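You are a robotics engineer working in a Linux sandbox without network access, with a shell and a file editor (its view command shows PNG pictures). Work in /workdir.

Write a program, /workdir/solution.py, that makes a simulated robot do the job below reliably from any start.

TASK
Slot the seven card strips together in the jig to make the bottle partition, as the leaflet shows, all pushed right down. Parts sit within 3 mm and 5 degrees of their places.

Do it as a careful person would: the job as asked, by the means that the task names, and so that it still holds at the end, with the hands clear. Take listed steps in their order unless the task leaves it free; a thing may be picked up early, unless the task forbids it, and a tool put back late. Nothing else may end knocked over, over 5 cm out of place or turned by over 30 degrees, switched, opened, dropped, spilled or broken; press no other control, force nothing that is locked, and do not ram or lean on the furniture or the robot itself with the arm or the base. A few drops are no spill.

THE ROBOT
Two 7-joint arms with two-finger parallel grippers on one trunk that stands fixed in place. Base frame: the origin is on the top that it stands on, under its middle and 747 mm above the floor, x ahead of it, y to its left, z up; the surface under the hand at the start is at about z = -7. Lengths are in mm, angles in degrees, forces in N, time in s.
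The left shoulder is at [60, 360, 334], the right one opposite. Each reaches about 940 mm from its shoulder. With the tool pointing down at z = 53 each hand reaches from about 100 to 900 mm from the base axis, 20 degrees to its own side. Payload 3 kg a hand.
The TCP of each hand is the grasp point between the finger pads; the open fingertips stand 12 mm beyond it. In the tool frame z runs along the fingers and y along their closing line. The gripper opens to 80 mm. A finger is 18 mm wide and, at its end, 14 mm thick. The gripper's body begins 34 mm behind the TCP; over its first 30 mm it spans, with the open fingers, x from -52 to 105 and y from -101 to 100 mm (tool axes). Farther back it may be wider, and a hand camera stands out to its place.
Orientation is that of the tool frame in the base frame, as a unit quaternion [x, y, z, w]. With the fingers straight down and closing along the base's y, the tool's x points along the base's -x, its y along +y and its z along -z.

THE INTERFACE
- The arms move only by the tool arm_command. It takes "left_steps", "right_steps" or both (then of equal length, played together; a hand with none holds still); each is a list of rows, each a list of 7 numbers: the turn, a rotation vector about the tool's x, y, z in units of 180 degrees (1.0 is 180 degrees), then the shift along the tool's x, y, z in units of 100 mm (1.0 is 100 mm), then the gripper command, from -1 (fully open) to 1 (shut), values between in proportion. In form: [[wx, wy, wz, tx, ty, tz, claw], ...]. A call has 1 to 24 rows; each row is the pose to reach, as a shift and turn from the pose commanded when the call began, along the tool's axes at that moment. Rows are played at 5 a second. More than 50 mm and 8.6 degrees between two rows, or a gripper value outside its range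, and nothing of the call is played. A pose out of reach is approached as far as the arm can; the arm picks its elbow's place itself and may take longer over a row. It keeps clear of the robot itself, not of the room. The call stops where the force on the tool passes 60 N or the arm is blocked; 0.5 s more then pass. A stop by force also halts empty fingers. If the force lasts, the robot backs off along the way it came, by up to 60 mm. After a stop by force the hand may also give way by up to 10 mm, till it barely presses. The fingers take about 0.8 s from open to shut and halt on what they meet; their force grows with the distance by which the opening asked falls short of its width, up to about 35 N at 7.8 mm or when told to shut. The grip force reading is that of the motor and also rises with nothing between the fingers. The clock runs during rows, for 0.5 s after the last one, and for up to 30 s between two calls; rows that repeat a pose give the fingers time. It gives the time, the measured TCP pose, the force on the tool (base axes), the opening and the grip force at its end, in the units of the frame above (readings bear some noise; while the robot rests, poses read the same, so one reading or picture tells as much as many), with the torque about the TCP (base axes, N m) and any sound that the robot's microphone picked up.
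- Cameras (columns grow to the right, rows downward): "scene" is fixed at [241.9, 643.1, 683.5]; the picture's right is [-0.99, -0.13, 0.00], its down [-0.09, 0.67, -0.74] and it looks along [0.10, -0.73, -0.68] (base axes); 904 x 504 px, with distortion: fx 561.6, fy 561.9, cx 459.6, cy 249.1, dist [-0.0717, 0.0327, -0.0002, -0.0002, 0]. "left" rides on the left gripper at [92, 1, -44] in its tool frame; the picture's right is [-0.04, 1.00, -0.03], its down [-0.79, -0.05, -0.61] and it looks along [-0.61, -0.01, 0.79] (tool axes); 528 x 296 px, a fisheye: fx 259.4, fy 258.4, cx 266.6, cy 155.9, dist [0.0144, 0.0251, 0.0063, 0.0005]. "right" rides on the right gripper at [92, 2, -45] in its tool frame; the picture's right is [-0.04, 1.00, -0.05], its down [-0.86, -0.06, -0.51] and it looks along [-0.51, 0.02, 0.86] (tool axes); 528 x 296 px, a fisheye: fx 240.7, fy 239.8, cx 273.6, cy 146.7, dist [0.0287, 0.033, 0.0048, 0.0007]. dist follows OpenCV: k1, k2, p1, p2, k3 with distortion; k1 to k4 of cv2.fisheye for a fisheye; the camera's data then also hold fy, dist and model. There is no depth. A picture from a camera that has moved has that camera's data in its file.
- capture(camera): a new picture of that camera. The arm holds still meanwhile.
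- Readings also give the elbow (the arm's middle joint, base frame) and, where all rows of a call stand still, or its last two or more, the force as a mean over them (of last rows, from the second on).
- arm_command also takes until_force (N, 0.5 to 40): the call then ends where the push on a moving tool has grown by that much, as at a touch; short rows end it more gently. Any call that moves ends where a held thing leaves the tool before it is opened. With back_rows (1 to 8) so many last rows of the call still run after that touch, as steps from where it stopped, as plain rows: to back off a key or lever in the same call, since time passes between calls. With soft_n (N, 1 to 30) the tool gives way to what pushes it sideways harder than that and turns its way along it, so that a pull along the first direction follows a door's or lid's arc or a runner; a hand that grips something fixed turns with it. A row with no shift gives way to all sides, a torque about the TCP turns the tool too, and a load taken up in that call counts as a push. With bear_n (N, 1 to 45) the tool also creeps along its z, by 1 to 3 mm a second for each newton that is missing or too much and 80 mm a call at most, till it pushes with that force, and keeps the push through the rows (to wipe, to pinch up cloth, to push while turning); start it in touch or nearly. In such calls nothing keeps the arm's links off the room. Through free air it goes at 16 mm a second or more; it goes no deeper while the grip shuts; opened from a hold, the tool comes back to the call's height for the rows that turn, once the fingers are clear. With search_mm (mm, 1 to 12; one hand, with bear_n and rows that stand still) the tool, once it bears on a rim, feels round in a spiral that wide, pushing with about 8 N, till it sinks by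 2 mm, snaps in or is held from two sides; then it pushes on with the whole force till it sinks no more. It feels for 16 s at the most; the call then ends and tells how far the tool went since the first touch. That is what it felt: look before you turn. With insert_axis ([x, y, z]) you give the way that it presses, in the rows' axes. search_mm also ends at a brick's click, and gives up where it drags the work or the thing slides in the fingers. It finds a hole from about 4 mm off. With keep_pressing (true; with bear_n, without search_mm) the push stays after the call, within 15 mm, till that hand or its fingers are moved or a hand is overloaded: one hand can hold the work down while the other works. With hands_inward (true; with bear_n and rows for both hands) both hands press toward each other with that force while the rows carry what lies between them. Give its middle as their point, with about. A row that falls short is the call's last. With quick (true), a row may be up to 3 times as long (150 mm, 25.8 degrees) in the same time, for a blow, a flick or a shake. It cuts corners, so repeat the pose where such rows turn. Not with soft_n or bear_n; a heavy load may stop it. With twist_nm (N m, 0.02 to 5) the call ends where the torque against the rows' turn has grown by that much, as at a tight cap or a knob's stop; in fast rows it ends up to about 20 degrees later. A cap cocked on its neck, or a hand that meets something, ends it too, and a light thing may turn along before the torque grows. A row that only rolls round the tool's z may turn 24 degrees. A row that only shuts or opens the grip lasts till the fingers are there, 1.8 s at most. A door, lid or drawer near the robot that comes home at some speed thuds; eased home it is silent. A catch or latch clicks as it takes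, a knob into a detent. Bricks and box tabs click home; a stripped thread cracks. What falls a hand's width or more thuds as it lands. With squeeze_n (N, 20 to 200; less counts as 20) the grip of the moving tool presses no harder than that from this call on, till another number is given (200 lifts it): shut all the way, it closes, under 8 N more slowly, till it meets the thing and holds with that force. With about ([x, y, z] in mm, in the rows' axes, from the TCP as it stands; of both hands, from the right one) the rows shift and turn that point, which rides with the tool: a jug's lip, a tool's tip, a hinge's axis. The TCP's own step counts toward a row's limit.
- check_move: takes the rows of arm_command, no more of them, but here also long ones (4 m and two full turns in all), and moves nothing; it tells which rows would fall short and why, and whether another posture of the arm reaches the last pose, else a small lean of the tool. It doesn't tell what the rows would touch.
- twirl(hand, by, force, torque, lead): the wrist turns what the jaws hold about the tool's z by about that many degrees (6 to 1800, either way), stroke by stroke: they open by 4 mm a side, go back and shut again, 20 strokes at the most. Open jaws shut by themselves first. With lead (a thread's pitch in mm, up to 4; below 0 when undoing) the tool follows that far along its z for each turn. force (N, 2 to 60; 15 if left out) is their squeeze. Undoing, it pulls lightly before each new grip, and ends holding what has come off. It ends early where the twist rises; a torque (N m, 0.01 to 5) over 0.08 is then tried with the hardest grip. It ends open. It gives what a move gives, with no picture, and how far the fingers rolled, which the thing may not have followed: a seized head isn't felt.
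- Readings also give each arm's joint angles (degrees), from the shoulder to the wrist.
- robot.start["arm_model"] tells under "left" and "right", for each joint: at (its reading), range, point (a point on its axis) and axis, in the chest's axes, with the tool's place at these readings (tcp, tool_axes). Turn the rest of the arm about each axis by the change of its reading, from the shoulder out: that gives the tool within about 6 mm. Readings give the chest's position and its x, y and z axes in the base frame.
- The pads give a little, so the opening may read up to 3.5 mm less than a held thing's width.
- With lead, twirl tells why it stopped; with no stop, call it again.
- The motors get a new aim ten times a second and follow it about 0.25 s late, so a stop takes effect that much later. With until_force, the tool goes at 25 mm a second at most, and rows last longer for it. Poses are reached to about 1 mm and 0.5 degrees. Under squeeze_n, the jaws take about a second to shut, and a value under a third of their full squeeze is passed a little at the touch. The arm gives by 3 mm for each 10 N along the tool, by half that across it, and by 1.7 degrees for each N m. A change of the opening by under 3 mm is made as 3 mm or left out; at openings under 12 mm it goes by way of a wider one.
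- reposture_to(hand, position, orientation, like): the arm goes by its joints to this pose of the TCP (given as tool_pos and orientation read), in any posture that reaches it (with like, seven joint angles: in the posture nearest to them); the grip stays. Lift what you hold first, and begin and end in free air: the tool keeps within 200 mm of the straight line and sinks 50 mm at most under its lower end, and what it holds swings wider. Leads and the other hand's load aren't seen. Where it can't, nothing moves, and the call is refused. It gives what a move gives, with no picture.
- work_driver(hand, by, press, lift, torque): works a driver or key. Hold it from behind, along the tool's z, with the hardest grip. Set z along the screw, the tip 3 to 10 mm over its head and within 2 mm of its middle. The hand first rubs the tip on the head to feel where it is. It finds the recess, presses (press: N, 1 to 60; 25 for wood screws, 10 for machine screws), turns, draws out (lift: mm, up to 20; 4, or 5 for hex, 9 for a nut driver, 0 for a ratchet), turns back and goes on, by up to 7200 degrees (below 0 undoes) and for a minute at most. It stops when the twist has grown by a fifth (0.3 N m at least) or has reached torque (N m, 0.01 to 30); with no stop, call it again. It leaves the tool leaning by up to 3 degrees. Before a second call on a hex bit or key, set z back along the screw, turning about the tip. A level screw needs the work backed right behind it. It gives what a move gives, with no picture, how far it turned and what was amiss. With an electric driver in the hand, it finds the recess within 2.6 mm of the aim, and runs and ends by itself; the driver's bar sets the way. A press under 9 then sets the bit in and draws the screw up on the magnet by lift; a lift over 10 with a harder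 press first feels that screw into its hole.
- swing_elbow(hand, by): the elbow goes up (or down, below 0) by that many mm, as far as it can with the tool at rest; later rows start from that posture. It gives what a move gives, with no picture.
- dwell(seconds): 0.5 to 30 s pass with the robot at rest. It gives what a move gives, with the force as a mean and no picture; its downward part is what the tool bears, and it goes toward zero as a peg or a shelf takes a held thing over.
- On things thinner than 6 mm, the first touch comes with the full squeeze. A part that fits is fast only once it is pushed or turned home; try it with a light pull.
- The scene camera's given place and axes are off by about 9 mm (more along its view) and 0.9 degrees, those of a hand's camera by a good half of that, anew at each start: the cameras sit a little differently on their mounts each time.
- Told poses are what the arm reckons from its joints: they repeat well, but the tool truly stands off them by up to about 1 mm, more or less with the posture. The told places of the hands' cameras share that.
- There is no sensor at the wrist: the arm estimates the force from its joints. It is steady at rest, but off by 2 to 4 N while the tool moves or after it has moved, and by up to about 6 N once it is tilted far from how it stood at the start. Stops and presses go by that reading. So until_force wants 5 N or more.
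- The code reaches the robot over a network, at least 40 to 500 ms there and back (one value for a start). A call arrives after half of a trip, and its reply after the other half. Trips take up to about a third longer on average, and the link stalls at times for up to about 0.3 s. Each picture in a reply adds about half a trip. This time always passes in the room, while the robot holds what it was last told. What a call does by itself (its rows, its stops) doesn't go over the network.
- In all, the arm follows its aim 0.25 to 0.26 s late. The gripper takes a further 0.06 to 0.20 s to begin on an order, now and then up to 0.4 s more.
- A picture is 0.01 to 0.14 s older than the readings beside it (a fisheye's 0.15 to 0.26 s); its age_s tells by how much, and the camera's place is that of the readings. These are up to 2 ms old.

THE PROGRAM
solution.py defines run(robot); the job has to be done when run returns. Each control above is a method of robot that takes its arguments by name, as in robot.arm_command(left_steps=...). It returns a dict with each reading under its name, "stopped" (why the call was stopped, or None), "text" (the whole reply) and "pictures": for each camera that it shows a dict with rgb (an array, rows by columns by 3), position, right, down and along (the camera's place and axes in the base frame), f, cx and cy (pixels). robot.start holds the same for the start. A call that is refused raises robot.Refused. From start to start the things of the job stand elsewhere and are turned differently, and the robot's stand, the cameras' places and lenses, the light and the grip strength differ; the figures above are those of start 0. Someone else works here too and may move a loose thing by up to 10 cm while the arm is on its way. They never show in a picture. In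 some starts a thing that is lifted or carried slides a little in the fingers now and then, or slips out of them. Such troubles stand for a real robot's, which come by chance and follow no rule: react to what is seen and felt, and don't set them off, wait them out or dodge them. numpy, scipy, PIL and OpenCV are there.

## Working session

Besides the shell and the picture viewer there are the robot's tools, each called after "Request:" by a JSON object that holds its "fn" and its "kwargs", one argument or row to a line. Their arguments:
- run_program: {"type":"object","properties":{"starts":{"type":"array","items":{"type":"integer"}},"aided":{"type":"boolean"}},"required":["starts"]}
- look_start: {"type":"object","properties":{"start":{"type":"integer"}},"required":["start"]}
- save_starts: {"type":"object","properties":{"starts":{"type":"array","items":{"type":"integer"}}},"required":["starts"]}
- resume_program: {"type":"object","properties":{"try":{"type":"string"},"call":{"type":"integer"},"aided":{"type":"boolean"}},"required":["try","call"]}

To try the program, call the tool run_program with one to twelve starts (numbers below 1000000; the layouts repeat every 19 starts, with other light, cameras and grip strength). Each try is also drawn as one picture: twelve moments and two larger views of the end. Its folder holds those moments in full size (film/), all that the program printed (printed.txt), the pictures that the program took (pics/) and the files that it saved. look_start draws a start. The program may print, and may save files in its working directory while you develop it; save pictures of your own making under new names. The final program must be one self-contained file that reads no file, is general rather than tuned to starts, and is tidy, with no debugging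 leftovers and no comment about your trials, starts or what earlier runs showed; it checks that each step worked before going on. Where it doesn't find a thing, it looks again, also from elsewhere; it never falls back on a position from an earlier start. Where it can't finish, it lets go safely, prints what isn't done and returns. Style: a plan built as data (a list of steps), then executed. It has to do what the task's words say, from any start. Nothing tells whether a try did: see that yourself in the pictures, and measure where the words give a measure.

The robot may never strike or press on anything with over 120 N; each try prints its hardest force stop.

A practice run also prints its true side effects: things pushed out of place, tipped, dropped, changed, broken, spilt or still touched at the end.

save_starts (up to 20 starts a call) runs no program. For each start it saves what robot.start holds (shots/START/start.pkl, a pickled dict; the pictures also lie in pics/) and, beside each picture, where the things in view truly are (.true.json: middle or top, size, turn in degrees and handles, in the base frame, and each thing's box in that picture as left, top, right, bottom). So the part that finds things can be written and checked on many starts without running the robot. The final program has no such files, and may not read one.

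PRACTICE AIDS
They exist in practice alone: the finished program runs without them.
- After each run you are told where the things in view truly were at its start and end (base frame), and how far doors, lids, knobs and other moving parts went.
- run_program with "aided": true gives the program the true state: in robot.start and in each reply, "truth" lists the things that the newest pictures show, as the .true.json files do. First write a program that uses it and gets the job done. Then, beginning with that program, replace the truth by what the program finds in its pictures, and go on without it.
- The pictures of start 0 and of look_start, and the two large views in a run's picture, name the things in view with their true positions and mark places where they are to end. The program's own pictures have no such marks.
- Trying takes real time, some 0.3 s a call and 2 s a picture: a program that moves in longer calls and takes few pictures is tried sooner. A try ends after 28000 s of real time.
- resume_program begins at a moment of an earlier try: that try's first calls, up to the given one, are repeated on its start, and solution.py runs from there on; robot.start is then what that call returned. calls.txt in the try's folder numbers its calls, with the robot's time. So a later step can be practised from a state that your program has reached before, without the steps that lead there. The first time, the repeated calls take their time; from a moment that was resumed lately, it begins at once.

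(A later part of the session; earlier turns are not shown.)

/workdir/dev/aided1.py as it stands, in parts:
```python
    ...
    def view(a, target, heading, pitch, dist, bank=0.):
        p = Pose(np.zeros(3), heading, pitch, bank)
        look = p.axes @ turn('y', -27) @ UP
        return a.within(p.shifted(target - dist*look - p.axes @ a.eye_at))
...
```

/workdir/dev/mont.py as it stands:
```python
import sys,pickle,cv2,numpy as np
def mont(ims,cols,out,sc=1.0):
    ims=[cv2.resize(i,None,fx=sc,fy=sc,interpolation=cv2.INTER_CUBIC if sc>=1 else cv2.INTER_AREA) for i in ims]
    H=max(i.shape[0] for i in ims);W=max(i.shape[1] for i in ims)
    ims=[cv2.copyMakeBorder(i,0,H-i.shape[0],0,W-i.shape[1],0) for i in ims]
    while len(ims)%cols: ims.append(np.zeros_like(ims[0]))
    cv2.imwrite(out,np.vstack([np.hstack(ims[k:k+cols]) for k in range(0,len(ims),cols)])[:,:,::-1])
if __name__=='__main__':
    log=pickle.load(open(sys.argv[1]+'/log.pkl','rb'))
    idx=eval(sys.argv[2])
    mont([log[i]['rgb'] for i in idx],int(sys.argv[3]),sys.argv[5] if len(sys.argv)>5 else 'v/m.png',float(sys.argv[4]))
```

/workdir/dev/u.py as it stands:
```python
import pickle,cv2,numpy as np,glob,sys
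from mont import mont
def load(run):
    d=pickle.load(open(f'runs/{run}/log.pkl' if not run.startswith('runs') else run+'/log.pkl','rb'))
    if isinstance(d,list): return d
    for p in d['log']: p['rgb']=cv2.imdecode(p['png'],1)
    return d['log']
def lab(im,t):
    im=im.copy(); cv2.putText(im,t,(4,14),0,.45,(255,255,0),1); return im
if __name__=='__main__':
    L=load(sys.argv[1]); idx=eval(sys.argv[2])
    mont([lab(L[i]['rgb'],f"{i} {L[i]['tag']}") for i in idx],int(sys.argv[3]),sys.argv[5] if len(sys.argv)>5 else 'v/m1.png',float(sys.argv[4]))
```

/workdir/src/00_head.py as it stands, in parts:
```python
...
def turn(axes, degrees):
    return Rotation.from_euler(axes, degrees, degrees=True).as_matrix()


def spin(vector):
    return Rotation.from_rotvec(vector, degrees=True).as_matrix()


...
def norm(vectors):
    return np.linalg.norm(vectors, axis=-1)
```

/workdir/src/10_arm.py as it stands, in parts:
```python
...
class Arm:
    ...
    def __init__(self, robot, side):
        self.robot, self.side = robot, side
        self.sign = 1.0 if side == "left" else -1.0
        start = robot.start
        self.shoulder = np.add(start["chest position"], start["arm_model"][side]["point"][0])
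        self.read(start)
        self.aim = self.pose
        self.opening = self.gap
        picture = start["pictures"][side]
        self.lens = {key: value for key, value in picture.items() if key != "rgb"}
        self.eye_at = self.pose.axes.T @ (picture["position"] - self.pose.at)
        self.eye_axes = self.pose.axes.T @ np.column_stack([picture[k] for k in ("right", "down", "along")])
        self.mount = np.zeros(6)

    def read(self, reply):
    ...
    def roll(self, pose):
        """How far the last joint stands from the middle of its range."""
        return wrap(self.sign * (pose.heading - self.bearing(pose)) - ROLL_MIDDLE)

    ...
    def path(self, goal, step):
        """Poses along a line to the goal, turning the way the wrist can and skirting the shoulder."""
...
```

```bash
cd /workdir; cat > src/20_view.py <<'EOF'

# ---------------------------------------------------------------- pictures and edges

class View:
    """A picture with its camera. The mount corrects the camera's told place and axes."""

    def __init__(self, picture, mount=np.zeros(6)):
        self.picture = picture
        self.image = picture["rgb"].astype(np.float32) if "rgb" in picture else None
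        self.told_at = np.array(picture["position"], float)
        self.told_axes = np.column_stack([picture[key] for key in ("right", "down", "along")])
        self.mount = np.array(mount, float)

    def frame(self, extra=0.0):
        mount = self.mount + extra
        return self.told_at + self.told_axes @ mount[:3], self.told_axes @ spin(mount[3:])

    @property
    def at(self):
        return self.frame()[0]

    def project(self, points, extra=0.0):
        at, axes = self.frame(extra)
        x, y, z = np.moveaxis((points - at) @ axes, -1, 0)
        lens, k = self.picture, self.picture["dist"]
        radius = np.hypot(x, y) + 1e-9
        angle = np.arctan2(radius, z)
        if lens["model"] == "fisheye":
            square = np.minimum(angle, 1.4) ** 2
            out = angle * (1 + square * (k[0] + square * (k[1] + square * (k[2] + square * k[3]))))
        else:
            slope = np.tan(np.minimum(angle, 1.4))
            square = np.minimum(slope, 1.2) ** 2
            out = slope * (1 + square * (k[0] + square * (k[1] + square * k[4])))
        return np.stack([lens["cx"] + lens["f"] * out * x / radius, lens["cy"] + lens["fy"] * out * y / radius], -1)

    def shows(self, pixels, margin=3.0):
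        height, width = self.image.shape[:2]
        u, v = pixels[..., 0], pixels[..., 1]
        inside = (u > margin) & (u < width - 1 - margin) & (v > margin) & (v < height - 1 - margin)
        off_axis = np.hypot(u - self.picture["cx"], v - self.picture["cy"]) / self.picture["f"]
        return inside & (off_axis < 1.0)

    def colours(self, pixels):
        flat = pixels.reshape(-1, 2).astype(np.float32)
        rows = np.resize(flat, (len(flat) // 512 + 1, 512, 2))
        found = cv2.remap(self.image, rows, None, cv2.INTER_LINEAR, borderMode=cv2.BORDER_REPLICATE)
        return found.reshape(-1, 3)[:len(flat)].reshape(*pixels.shape[:-1], 3)

    def edge_frames(self, points, ways):
        """Where edge points lie in the picture, and the edges' normals there."""
        pixels = self.project(points)
        along = self.project(points + 0.2 * ways) - pixels
        along /= norm(along)[..., None] + 1e-9
        return pixels, np.stack([-along[..., 1], along[..., 0]], -1)

    def profiles(self, pixels, normals, offsets):
        """Colours across the edges, each a mean over a short piece of edge."""
        along = np.stack([normals[:, 1], -normals[:, 0]], -1)
        across = pixels[:, None] + offsets[:, None] * normals[:, None]
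        return np.mean([self.colours(across + k * along[:, None]) for k in (-1.3, 0.0, 1.3)], axis=0)


@dataclass(frozen=True)
class Shape:
    """A body as its edges (n, 2, 3) and as convex blocks, each a set of planes (k, 4)."""
    edges: np.ndarray
    blocks: tuple

    def __add__(self, other):
        return Shape(np.concatenate([self.edges, other.edges]), self.blocks + other.blocks)

    def placed(self, at, axes):
        def move(planes):
            normals = planes[:, :3] @ axes.T
            return np.column_stack([normals, planes[:, 3] + normals @ at])
        return Shape(self.edges @ axes.T + at, tuple(map(move, self.blocks)))

    def hides(self, eye, points, margin=-0.05):
        """Which points lie behind the body (grown by the margin) as seen from the eye."""
        hidden = np.zeros(len(points), bool)
        for planes in self.blocks:
            room = planes[:, 3] + margin - planes[:, :3] @ eye
            rate = (points - eye) @ planes[:, :3].T
            share = room / np.where(np.abs(rate) < 1e-9, 1e-9, rate)
            enter = np.where(rate <= -1e-9, share, 0.0).max(1)
            leave = np.where(rate > -1e-9, share, 1.0).min(1)
            hidden |= np.maximum(enter, 0.0) < np.minimum(leave, 1.0)
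        return hidden


NOTHING = Shape(np.zeros((0, 2, 3)), ())


def prism(outline, axis, low, high):
    """An outline in the two other axes, drawn out along one axis. It hides what its hull hides."""
    outline = np.array(outline, float)
    low, high = sorted((low, high))
    first, second = np.insert(outline, axis, low, 1), np.insert(outline, axis, high, 1)
    edges = np.concatenate([np.stack(pair, 1) for pair in (
        (first, np.roll(first, -1, 0)), (second, np.roll(second, -1, 0)), (first, second))])
    hull = outline[cv2.convexHull(outline.astype(np.float32), returnPoints=False)[:, 0]]
    sides = np.roll(hull, -1, 0) - hull
    normals = np.column_stack([sides[:, 1], -sides[:, 0]]) / norm(sides)[:, None]
    normals *= np.sign(np.sum(normals * (hull - hull.mean(0)), 1))[:, None]
    walls = np.column_stack([np.insert(normals, axis, 0.0, 1), np.sum(normals * hull, 1)])
    caps = [[*np.eye(3)[axis], high], [*-np.eye(3)[axis], -low]]
    return Shape(edges, (np.vstack([walls, caps]),))


def box(xs, ys, zs):
    return prism([(xs[0], ys[0]), (xs[1], ys[0]), (xs[1], ys[1]), (xs[0], ys[1])], 2, *zs)


@dataclass(frozen=True)
class Samples:
    """Points on a shape's edges, as edge numbers and shares of the way along them."""
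    edge: np.ndarray
    share: np.ndarray

    @classmethod
    def seen(cls, view, shape, others=NOTHING, spacing=5.0):
        """Points some pixels apart on all edges that the view shows."""
        ends = view.project(shape.edges)
        counts = np.minimum(norm(ends[:, 1] - ends[:, 0]) / spacing + 0.3, 120).astype(int)
        edge = np.repeat(np.arange(len(counts)), counts)
        every = cls(edge, (np.arange(len(edge)) - (np.cumsum(counts) - counts)[edge] + 0.5) / counts[edge])
        points = every.points(shape.edges)
        return every.pick(view.shows(view.project(points)) & ~(shape + others).hides(view.at, points))

    def pick(self, which):
        return Samples(self.edge[which], self.share[which])

    def points(self, edges):
        ends = edges[self.edge]
        return ends[:, 0] + self.share[:, None] * (ends[:, 1] - ends[:, 0])

    def ways(self, edges):
        ways = edges[self.edge, 1] - edges[self.edge, 0]
        return ways / norm(ways)[:, None]


def peak(strength, offsets, reach):
    """The best peak of each row of edge strengths, nearer ones preferred: its offset and height."""
    before, middle, after = strength[:, :-2], strength[:, 1:-1], strength[:, 2:]
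    inner = offsets[1:-1]
    worth = np.sqrt(np.maximum(middle, 0.0)) * np.exp(-0.5 * (inner / (0.7 * reach)) ** 2)
    worth *= (middle >= before) & (middle > after) & (np.abs(inner) <= reach)
    best = np.arange(len(strength)), worth.argmax(1)
    bend = np.minimum(before[best] - 2 * middle[best] + after[best], -1e-9)
    fine = np.clip(0.5 * (before[best] - after[best]) / bend, -0.5, 0.5)
    return inner[best[1]] + fine * (offsets[1] - offsets[0]), middle[best] * (worth[best] > 0)


def colour_steps(view, pixels, normals, reach):
    """The colour step near each expected edge point: its offset in pixels and a weight."""
    offsets = np.arange(-reach - 2.5, reach + 2.6, 0.5)
    slopes = 2.0 * gaussian_filter1d(view.profiles(pixels, normals, offsets), 1.2, axis=1, order=1)
    offset, height = peak(norm(slopes), offsets, reach)
    return offset, np.clip((height - 3.0) / 8.0, 0.0, 1.0)


@dataclass(frozen=True)
class Matches:
    """Edge samples together with where a picture shows them."""
    view: View
    samples: Samples
    pixels: np.ndarray
    normals: np.ndarray
    weights: np.ndarray

    @classmethod
    def find(cls, view, shape, reach, others=NOTHING):
        samples = Samples.seen(view, shape, others)
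        if not len(samples.edge):
            return cls(view, samples, np.zeros((0, 2)), np.zeros((0, 2)), np.zeros(0))
        pixels, normals = view.edge_frames(samples.points(shape.edges), samples.ways(shape.edges))
        offset, weights = colour_steps(view, pixels, normals, reach)
        return cls(view, samples, pixels + offset[:, None] * normals, normals, weights)

    def misses(self, edges, extra=0.0):
        return np.sum((self.view.project(self.samples.points(edges), extra) - self.pixels) * self.normals, 1)


def settle(misses, weights, values, expected, spread, tolerance, rounds=4):
    """Robust least squares: the values that make the misses small while staying near those expected."""
    values, spread = np.array(values, float), np.array(spread, float)
    for _ in range(rounds):
        now = misses(values)
        slopes = np.column_stack([(misses(values + 1e-3 * step) - now) / 1e-3 for step in np.diag(spread)])
        trust = weights / (1.0 + (now / tolerance) ** 2) ** 2 / max(tolerance, 1.0) ** 2
        values -= spread * np.linalg.solve(slopes.T @ (slopes * trust[:, None]) + np.eye(len(values)),
                                           slopes.T @ (trust * now) + (values - expected) / spread)
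    return values

EOF
cat > dev/g2.py <<'EOF'
import sys; sys.path.insert(0,'dev')
for f in ('00_head','10_arm','20_view'): exec(open(f'src/{f}.py').read())
from u import *
def draw(view,shape,others=NOTHING,sc=2,col=(0,255,0),im=None,spacing=3):
    if im is None: im=cv2.resize((255*(view.image/255)**.75).astype(np.uint8),None,fx=sc,fy=sc,interpolation=cv2.INTER_CUBIC)
    s=Samples.seen(view,shape,others,spacing)
    for u,v in (view.project(s.points(shape.edges))+.5)*sc-.5: im[int(round(v)),int(round(u))]=col
    return im
names='a b t w0 w1 c hw c0 hc wc wh p sw cw ch'.split()
g0=[78,108.5,12,87.7,99.9,57.7,24,73,20,2.5,4,38,1.5,2.5,4]
def jig(x):
    a,b,t,w0,w1,c,hw,c0,hc,wc,wh,p,sw,cw,ch=x[4:4+len(names)]
    S=box((-a,a),(-b,b),(-t,0))
    for s in (1,-1):
        S=S+prism([(s*w0,0),(s*w1,0),(s*w1,hw),(s*(w0+wc),hw),(s*w0,hw-wh)],0,-c,c)
        for u in (1,-1):
            S=S+prism([(u*sw,0),(u*(p-sw),0),(u*(p-sw),hc-ch),(u*(p-sw-cw),hc),(u*(sw+cw),hc),(u*sw,hc-ch)],1,s*c0,s*w0)
            S=S+prism([(u*(p+sw),0),(u*c,0),(u*c,hc),(u*(p+sw+cw),hc),(u*(p+sw),hc-ch)],1,s*c0,s*w0)
    return S.placed(x[:3],turn('z',x[3]))
def fingers(p):
    g=p['gap']/2
    return (box((-12,12),(g-3,g+35),(-40,14))+box((-12,12),(-g-35,-g+3),(-40,14))).placed(p['tp'],p['tR'])
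if __name__=='__main__':
    L=load('003_start0'); L=[L[i] for i in (0,4,5,6,7,8,9,10,11,12,13,14,15,16,22)]
    V=[View(p) for p in L]; n=len(V); k=4+len(names)
    x0=np.r_[311,36.4,5,-14,g0,np.zeros(6+6*n)]; x=x0.copy()
    for it,reach in enumerate((12,10,8,6,4,3,3,2,2,1.5)):
        sp=np.r_[2,2,2,1,np.ones(len(names))*(.01 if it<4 else 1),5,5,5,.5,.5,.5,np.tile([.3,.3,.3,.04,.04,.04],n)]
        S=jig(x)
        ex=lambda x,i:x[k:k+6]+x[k+6+6*i:k+12+6*i]
        for i,v in enumerate(V): v.mount=ex(x,i)
        M=[Matches.find(v,S,reach,fingers(p)) for v,p in zip(V,L)]
        def mis(y):
            E=jig(y).edges
            return np.concatenate([m.misses(E,ex(y,i)-m.view.mount) for i,m in enumerate(M)])
        w=np.concatenate([m.weights for m in M])
        x=settle(mis,w,x,x0,sp,reach/2,2)
        print(reach,np.median(np.abs(mis(x))[w>.5]).round(2),x[:4].round(2),x[k:k+6].round(2))
    print(dict(zip(names,x[4:].round(2).tolist()))); print(x[k+6:].reshape(-1,6).round(2))
    mont([draw(V[i],jig(x),fingers(L[i]),1.8) for i in (2,4,6,7)],2,'v/m1.png')
EOF
time python3 dev/g2.py
```

```text
12 2.04 [310.47  35.88   3.67 -14.05] [-0.26 -3.01  1.25  0.24 -0.   -0.03]
10 0.98 [310.17  35.87   4.1  -13.86] [-0.61 -4.59  1.28  0.26  0.06 -0.2 ]
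8 0.81 [310.11  36.03   3.89 -13.79] [-0.63 -5.22  1.38  0.21  0.07 -0.22]
6 0.76 [310.14  36.04   3.76 -13.77] [-0.68 -5.32  1.47  0.21  0.07 -0.24]
4 0.36 [310.23  36.02   4.44 -13.79] [-0.39 -4.83 -0.55  0.32 -0.   -0.21]
3 0.27 [310.22  35.97   4.41 -13.8 ] [-0.36 -4.91 -0.86  0.34 -0.02 -0.2 ]
3 0.26 [310.21  35.95   4.41 -13.8 ] [-0.37 -4.93 -0.97  0.34 -0.02 -0.2 ]
2 0.23 [310.21  35.96   4.26 -13.79] [-0.37 -5.09 -0.89  0.32 -0.02 -0.21]
2 0.22 [310.21  35.96   4.2  -13.79] [-0.37 -5.16 -0.85  0.31 -0.02 -0.21]
1.5 0.21 [310.21  35.95   4.11 -13.77] [-0.4  -5.23 -0.74  0.3  -0.01 -0.23]
{'a': 79.51, 'b': 109.54, 't': 12.1, 'w0': 88.41, 'w1': 100.73, 'c': 57.84, 'hw': 24.5, 'c0': 72.81, 'hc': 20.39, 'wc': 1.29, 'wh': 4.83, 'p': 37.98, 'sw': 1.39, 'cw': 2.39, 'ch': 3.91}
[[ 0.31  0.28 -0.17 -0.03  0.02  0.02]
 [-0.22  0.07 -0.06 -0.02  0.01  0.03]
 [ 0.06  0.23 -0.01  0.    0.03  0.02]
 [ 0.12  0.28  0.08  0.01 -0.    0.03]
 [ 0.22 -0.05 -0.14 -0.    0.02  0.  ]
 [-0.17 -0.1  -0.4   0.01 -0.02 -0.05]
 [-0.03 -0.12 -0.12 -0.03 -0.02 -0.06]
 [-0.1  -0.18 -0.18  0.02 -0.02  0.01]
 [ 0.04 -0.19 -0.02 -0.   -0.01  0.01]
 [ 0.05  0.34 -0.33 -0.03 -0.   -0.  ]
 [ 0.31 -0.19 -0.35  0.01  0.03  0.01]
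 [ 0.07 -0.41  0.64  0.03  0.   -0.  ]
 [-0.04  0.07  0.24 -0.   -0.    0.  ]
 [-0.26 -0.27  0.32  0.02 -0.01 -0.  ]
 [-0.36  0.24  0.5   0.02 -0.03  0.  ]]
real	0m5.198s
user	0m7.405s
sys	0m0.080s
```

View /workdir/v/m1.png

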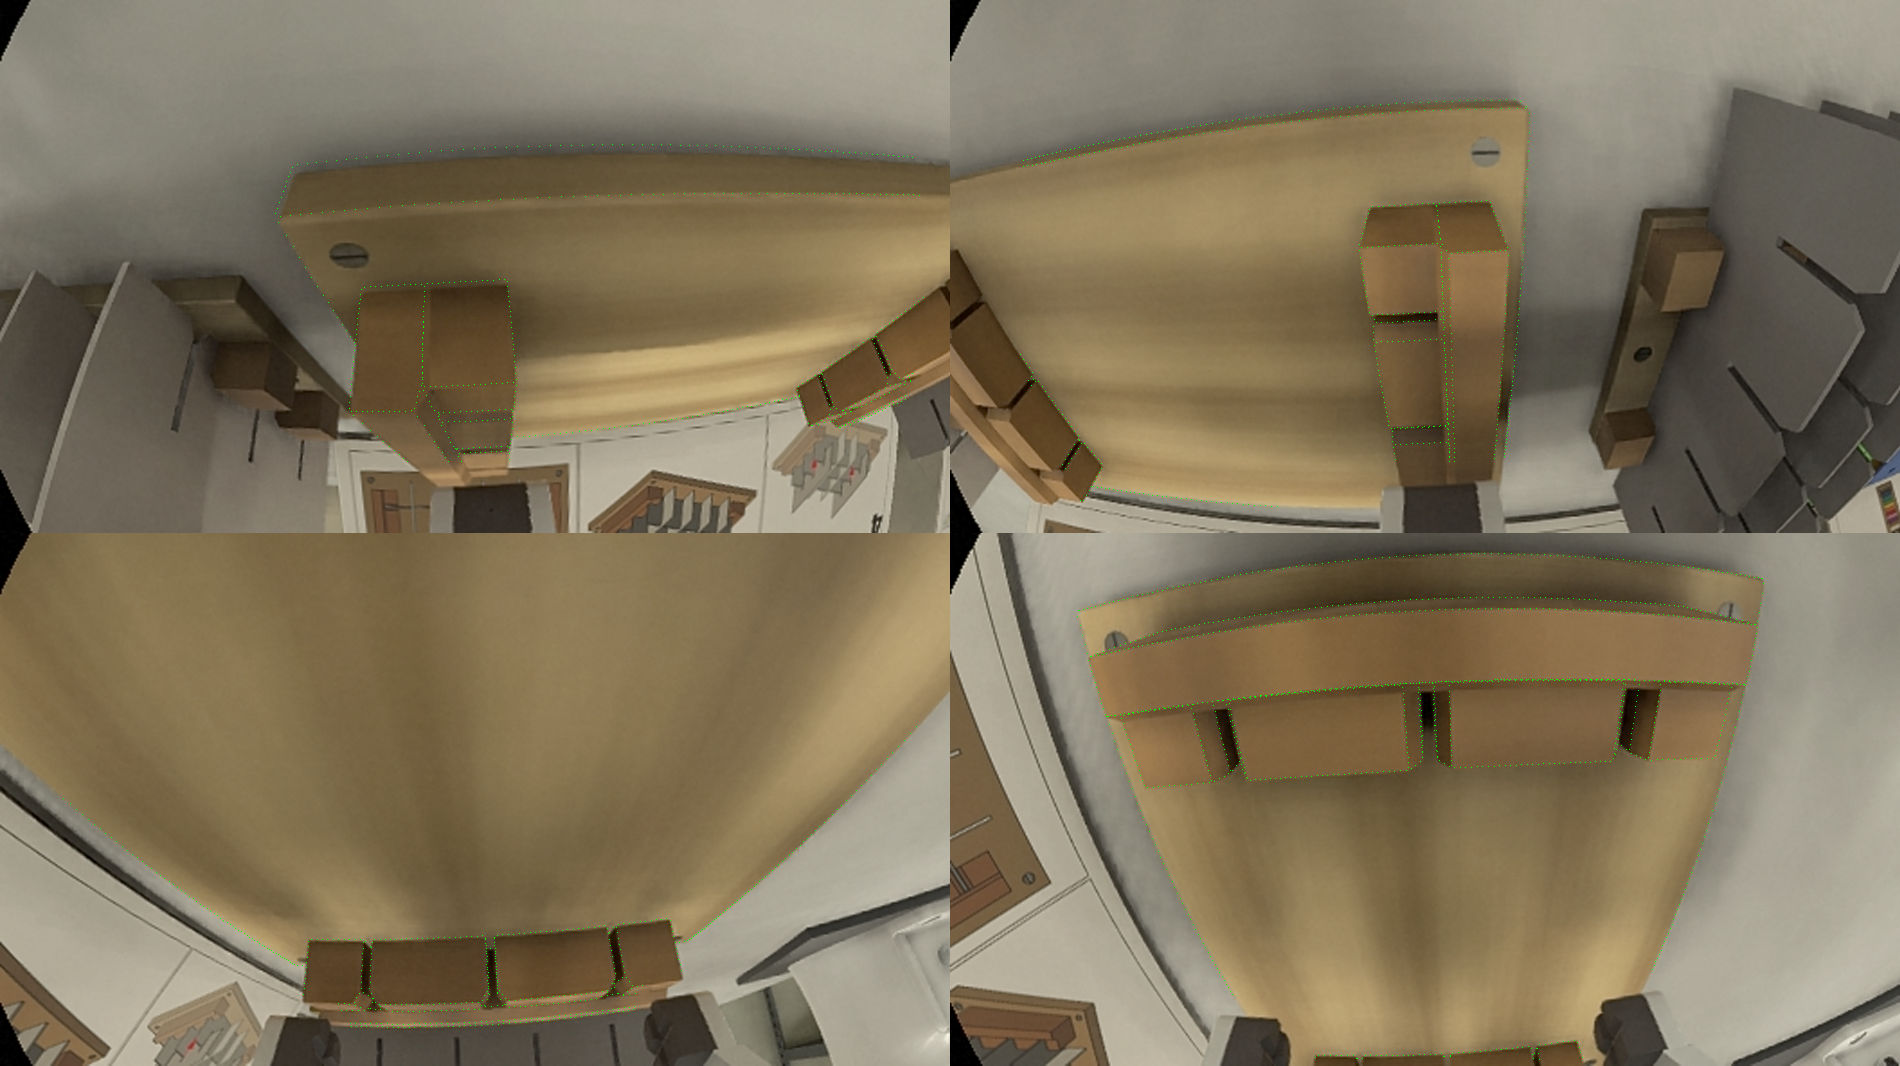

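```bash
cd /workdir && ls -la . src dev runs && cat src/00_head.py src/10_arm.py
```

```text
.:
total 48
drwxr-xr-x  9 agent agent  4096 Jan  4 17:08 .
drwxr-xr-x 22 root  root   4096 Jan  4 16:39 ..
drwxr-xr-x  2 agent agent  4096 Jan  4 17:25 dev
drwxr-xr-x  2 agent agent  4096 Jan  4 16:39 pics
drwxr-xr-x 13 agent agent  4096 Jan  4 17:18 runs
drwxr-xr-x 22 agent agent  4096 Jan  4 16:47 shots
-rw-r--r--  1 agent agent 11578 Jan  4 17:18 solution.py
drwxr-xr-x  2 agent agent  4096 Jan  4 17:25 src
drwxr-xr-x  3 agent agent  4096 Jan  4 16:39 start0
drwxr-xr-x  2 agent agent  4096 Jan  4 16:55 v

dev:
total 68
drwxr-xr-x 2 agent agent 4096 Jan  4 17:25 .
drwxr-xr-x 9 agent agent 4096 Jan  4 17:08 ..
-rw-r--r-- 1 agent agent 4334 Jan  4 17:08 aided1.py
-rw-r--r-- 1 agent agent 2319 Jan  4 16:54 base.py
-rw-r--r-- 1 agent agent 1281 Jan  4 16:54 e1.py
-rw-r--r-- 1 agent agent  942 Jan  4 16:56 e2.py
-rw-r--r-- 1 agent agent 1780 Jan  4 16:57 e3.py
-rw-r--r-- 1 agent agent  719 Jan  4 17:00 e4.py
-rw-r--r-- 1 agent agent  843 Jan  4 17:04 e5.py
-rw-r--r-- 1 agent agent  675 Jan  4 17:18 e6.py
-rw-r--r-- 1 agent agent 2634 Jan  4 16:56 g1.py
-rw-r--r-- 1 agent agent 2321 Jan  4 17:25 g2.py
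-rw-r--r-- 1 agent agent 2509 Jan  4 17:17 hook.py
-rw-r--r-- 1 agent agent  708 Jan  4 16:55 mont.py
-rw-r--r-- 1 agent agent  621 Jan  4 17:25 tr.py
-rw-r--r-- 1 agent agent  598 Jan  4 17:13 u.py

runs:
total 52
drwxr-xr-x 13 agent agent 4096 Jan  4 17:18 .
drwxr-xr-x  9 agent agent 4096 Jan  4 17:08 ..
drwxr-xr-x  4 agent agent 4096 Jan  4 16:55 002_start0
drwxr-xr-x  4 agent agent 4096 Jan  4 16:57 003_start0
drwxr-xr-x  4 agent agent 4096 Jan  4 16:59 004_start0
drwxr-xr-x  4 agent agent 4096 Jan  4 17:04 005_start0
drwxr-xr-x  4 agent agent 4096 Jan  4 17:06 006_start0
drwxr-xr-x  4 agent agent 4096 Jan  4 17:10 007_start1
drwxr-xr-x  4 agent agent 4096 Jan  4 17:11 007_start18
drwxr-xr-x  4 agent agent 4096 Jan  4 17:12 007_start5
drwxr-xr-x  3 agent agent 4096 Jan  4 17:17 008_start1
drwxr-xr-x  4 agent agent 4096 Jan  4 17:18 009_start1
drwxr-xr-x  4 agent agent 4096 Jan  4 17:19 010_start1

src:
total 32
drwxr-xr-x 2 agent agent 4096 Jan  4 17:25 .
drwxr-xr-x 9 agent agent 4096 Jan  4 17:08 ..
-rw-r--r-- 1 agent agent  754 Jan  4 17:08 00_head.py
-rw-r--r-- 1 agent agent 7640 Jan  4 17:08 10_arm.py
-rw-r--r-- 1 agent agent 9074 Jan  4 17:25 20_view.py
"""Slot seven card strips together in a jig to make a bottle partition."""
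import itertools
from dataclasses import dataclass, replace

import cv2
import numpy as np
from scipy.ndimage import gaussian_filter1d
from scipy.spatial.transform import Rotation

UP = np.array([0.0, 0.0, 1.0])


class Trouble(Exception):
    """A step did not work out."""


def turn(axes, degrees):
    return Rotation.from_euler(axes, degrees, degrees=True).as_matrix()


def spin(vector):
    return Rotation.from_rotvec(vector, degrees=True).as_matrix()


def spin_of(matrix):
    return Rotation.from_matrix(matrix).as_rotvec(degrees=True)


def wrap(degrees):
    return (degrees + 180.0) % 360.0 - 180.0


def norm(vectors):
    return np.linalg.norm(vectors, axis=-1)


# ---------------------------------------------------------------- the arms

FINGERS_DOWN = np.diag([-1.0, 1.0, -1.0])
FINGERTIP = 12.0                 # beyond the TCP
WRIST_BACK, WRIST_ASIDE = 207.0, 88.0
EASY_SPAN = (245.0, 670.0)       # shoulder to wrist, well within the elbow's range
FULL_SPAN = (195.0, 705.0)
ROLL_MIDDLE, ROLL_PLAY = -45.0, 140.0    # the last joint's range, less a margin
CRUISE_Z = 350.0                 # above all that stands on the table


@dataclass(frozen=True)
class Pose:
    """A tool pose. The heading runs from the hand's camera to its fingers; pitch lifts the camera."""
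    at: np.ndarray
    heading: float
    pitch: float = 0.0
    bank: float = 0.0

    @classmethod
    def of(cls, at, axes):
        heading, pitch, bank = Rotation.from_matrix(axes @ FINGERS_DOWN).as_euler("ZYX", degrees=True)
        return cls(np.array(at, float), heading, pitch, bank)

    @property
    def axes(self):
        return turn("ZYX", [self.heading, self.pitch, self.bank]) @ FINGERS_DOWN

    def shifted(self, by):
        return replace(self, at=self.at + by)

    def raised(self, by):
        return self.shifted(by * UP)

    def at_height(self, z):
        return self.raised(z - self.at[2])


class Arm:
    """One arm: its readings, its reach and its moves."""

    def __init__(self, robot, side):
        self.robot, self.side = robot, side
        self.sign = 1.0 if side == "left" else -1.0
        start = robot.start
        self.shoulder = np.add(start["chest position"], start["arm_model"][side]["point"][0])
        self.read(start)
        self.aim = self.pose
        self.opening = self.gap
        picture = start["pictures"][side]
        self.lens = {key: value for key, value in picture.items() if key != "rgb"}
        self.eye_at = self.pose.axes.T @ (picture["position"] - self.pose.at)
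        self.eye_axes = self.pose.axes.T @ np.column_stack([picture[k] for k in ("right", "down", "along")])
        self.mount = np.zeros(6)

    def read(self, reply):
        def own(name):
            return reply[f"{self.side}_{name}"]
        self.pose = Pose.of(own("tool_pos"), Rotation.from_quat(own("orientation")).as_matrix())
        self.force = np.array(own("wrist_force"), float)
        self.gap = own("finger_gap")
        self.joints = own("joint angles")
        self.elbow = np.array(own("elbow"), float)

    def wrist_offset(self, pose):
        return pose.at - WRIST_BACK * pose.axes[:, 2] - self.shoulder

    def span(self, pose):
        """Distance from shoulder to wrist with the elbow up."""
        offset, axis = self.wrist_offset(pose), pose.axes[:, 2]
        along = offset @ axis
        return np.hypot(along, norm(offset - along * axis) - WRIST_ASIDE)

    def bearing(self, pose):
        offset = self.wrist_offset(pose)
        return np.degrees(np.arctan2(offset[1], offset[0]))

    def roll(self, pose):
        """How far the last joint stands from the middle of its range."""
        return wrap(self.sign * (pose.heading - self.bearing(pose)) - ROLL_MIDDLE)

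    def strain(self, pose):
        """0 for an easy pose, 1 at the edge of the reach, more beyond it."""
        span = self.span(pose)
        return max(0.0, (EASY_SPAN[0] - span) / (EASY_SPAN[0] - FULL_SPAN[0]),
                   (span - EASY_SPAN[1]) / (FULL_SPAN[1] - EASY_SPAN[1]),
                   (abs(self.roll(pose)) - ROLL_PLAY) / 15.0 + 1.0)

    def within(self, pose, low=EASY_SPAN[0], high=EASY_SPAN[1]):
        """The pose, moved toward or away from the shoulder till the span is within the limits."""
        for _ in range(6):
            span = self.span(pose)
            pose = pose.shifted(turn("z", self.bearing(pose))[:, 0] * (np.clip(span, low, high) - span))
        return pose

    def play(self, poses, **options):
        """Go through the poses. Returns why the arm stopped early, or None."""
        for first in range(0, len(poses), 20):
            part, origin, axes = poses[first:first + 20], self.aim, self.aim.axes
            rows = [[*map(float, spin_of(axes.T @ pose.axes) / 180.0),
                     *map(float, axes.T @ (pose.at - origin.at) / 100.0),
                     float(np.clip(1.0 - self.opening / 40.0, -1.0, 1.0))] for pose in part]
            reply = self.robot.arm_command(**{f"{self.side}_steps": rows}, **options)
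            self.read(reply)
            self.aim = part[-1]
            if reply["stopped"]:
                way = self.aim.at - origin.at
                got = np.clip((self.pose.at - origin.at) @ way / max(way @ way, 1e-6), 0.0, 1.0)
                self.aim = replace(self.pose, at=origin.at + got * way)
            self.follow_readings(bool(reply["stopped"]))
            if reply["stopped"]:
                return reply["stopped"]
        return None

    def follow_readings(self, stopped):
        """Keep the reckoned aim near the readings, unless a load holds the arm off its aim."""
        if norm(self.force) > 4.0 and not stopped:
            return
        miss = self.pose.at - self.aim.at
        twist = spin_of(self.pose.axes @ self.aim.axes.T)
        share = 1.0 if norm(miss) > 3.0 or norm(twist) > 1.5 else 0.25
        self.aim = Pose.of(self.aim.at + share * miss, spin(share * twist) @ self.aim.axes)

    def path(self, goal, step):
        """Poses along a line to the goal, turning the way the wrist can and skirting the shoulder."""
        origin = self.aim
        swing = self.sign * (self.roll(goal) - self.roll(origin)) + wrap(self.bearing(goal) - self.bearing(origin))
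        angles = np.array([swing, goal.pitch - origin.pitch, goal.bank - origin.bank])
        count = int(max(norm(goal.at - origin.at) / step, norm(angles) / 7.0)) + 1
        nearest = min(EASY_SPAN[0], self.span(origin) - 3.0, self.span(goal) - 3.0)
        begin = np.array([origin.heading, origin.pitch, origin.bank])
        poses = [Pose(origin.at + (goal.at - origin.at) * k, *(begin + angles * k))
                 for k in np.arange(1, count + 1) / count]
        if norm((goal.at - origin.at)[:2]) < 30.0:
            return poses
        return [self.within(pose, nearest, np.inf) for pose in poses]

    def go(self, goal, step=30.0):
        """Move through free air, and make sure of the arrival."""
        for _ in range(3):
            stopped = self.play(self.path(goal, step) + [goal])
            if stopped:
                raise Trouble(f"the {self.side} arm was {stopped}")
            if norm(self.pose.at - goal.at) < 2.5 and norm(spin_of(self.pose.axes @ goal.axes.T)) < 1.5:
                return
        raise Trouble(f"the {self.side} arm does not reach {goal.at.round()}")

    def feel(self, goal, force, step=4.0):
        """Move slowly toward the goal. True if the force ended the move."""
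        return bool(self.play(self.path(goal, step), until_force=force))

    def set_jaws(self, opening):
        self.opening = opening
        self.play([self.aim] * 3)

    def lift_elbow(self):
        """Bring the elbow back up if it has wandered to the side."""
        across = turn("z", self.bearing(self.pose))[:, 1]
        if abs((self.elbow - self.shoulder) @ across) > 90.0:
            self.read(self.robot.swing_elbow(hand=self.side, by=200.0))

    def rest_pose(self):
        bearing = self.sign * 35.0
        return Pose(self.shoulder + turn("z", bearing)[:, 0] * 400.0, 0.0).at_height(CRUISE_Z)

    def park(self):
        rest = self.rest_pose()
        if norm(self.aim.at - rest.at) > 10.0:
            if self.aim.at[2] < CRUISE_Z - 10.0:
                self.go(self.within(self.aim.at_height(CRUISE_Z)), 45.0)
            self.go(rest, 40.0)
```

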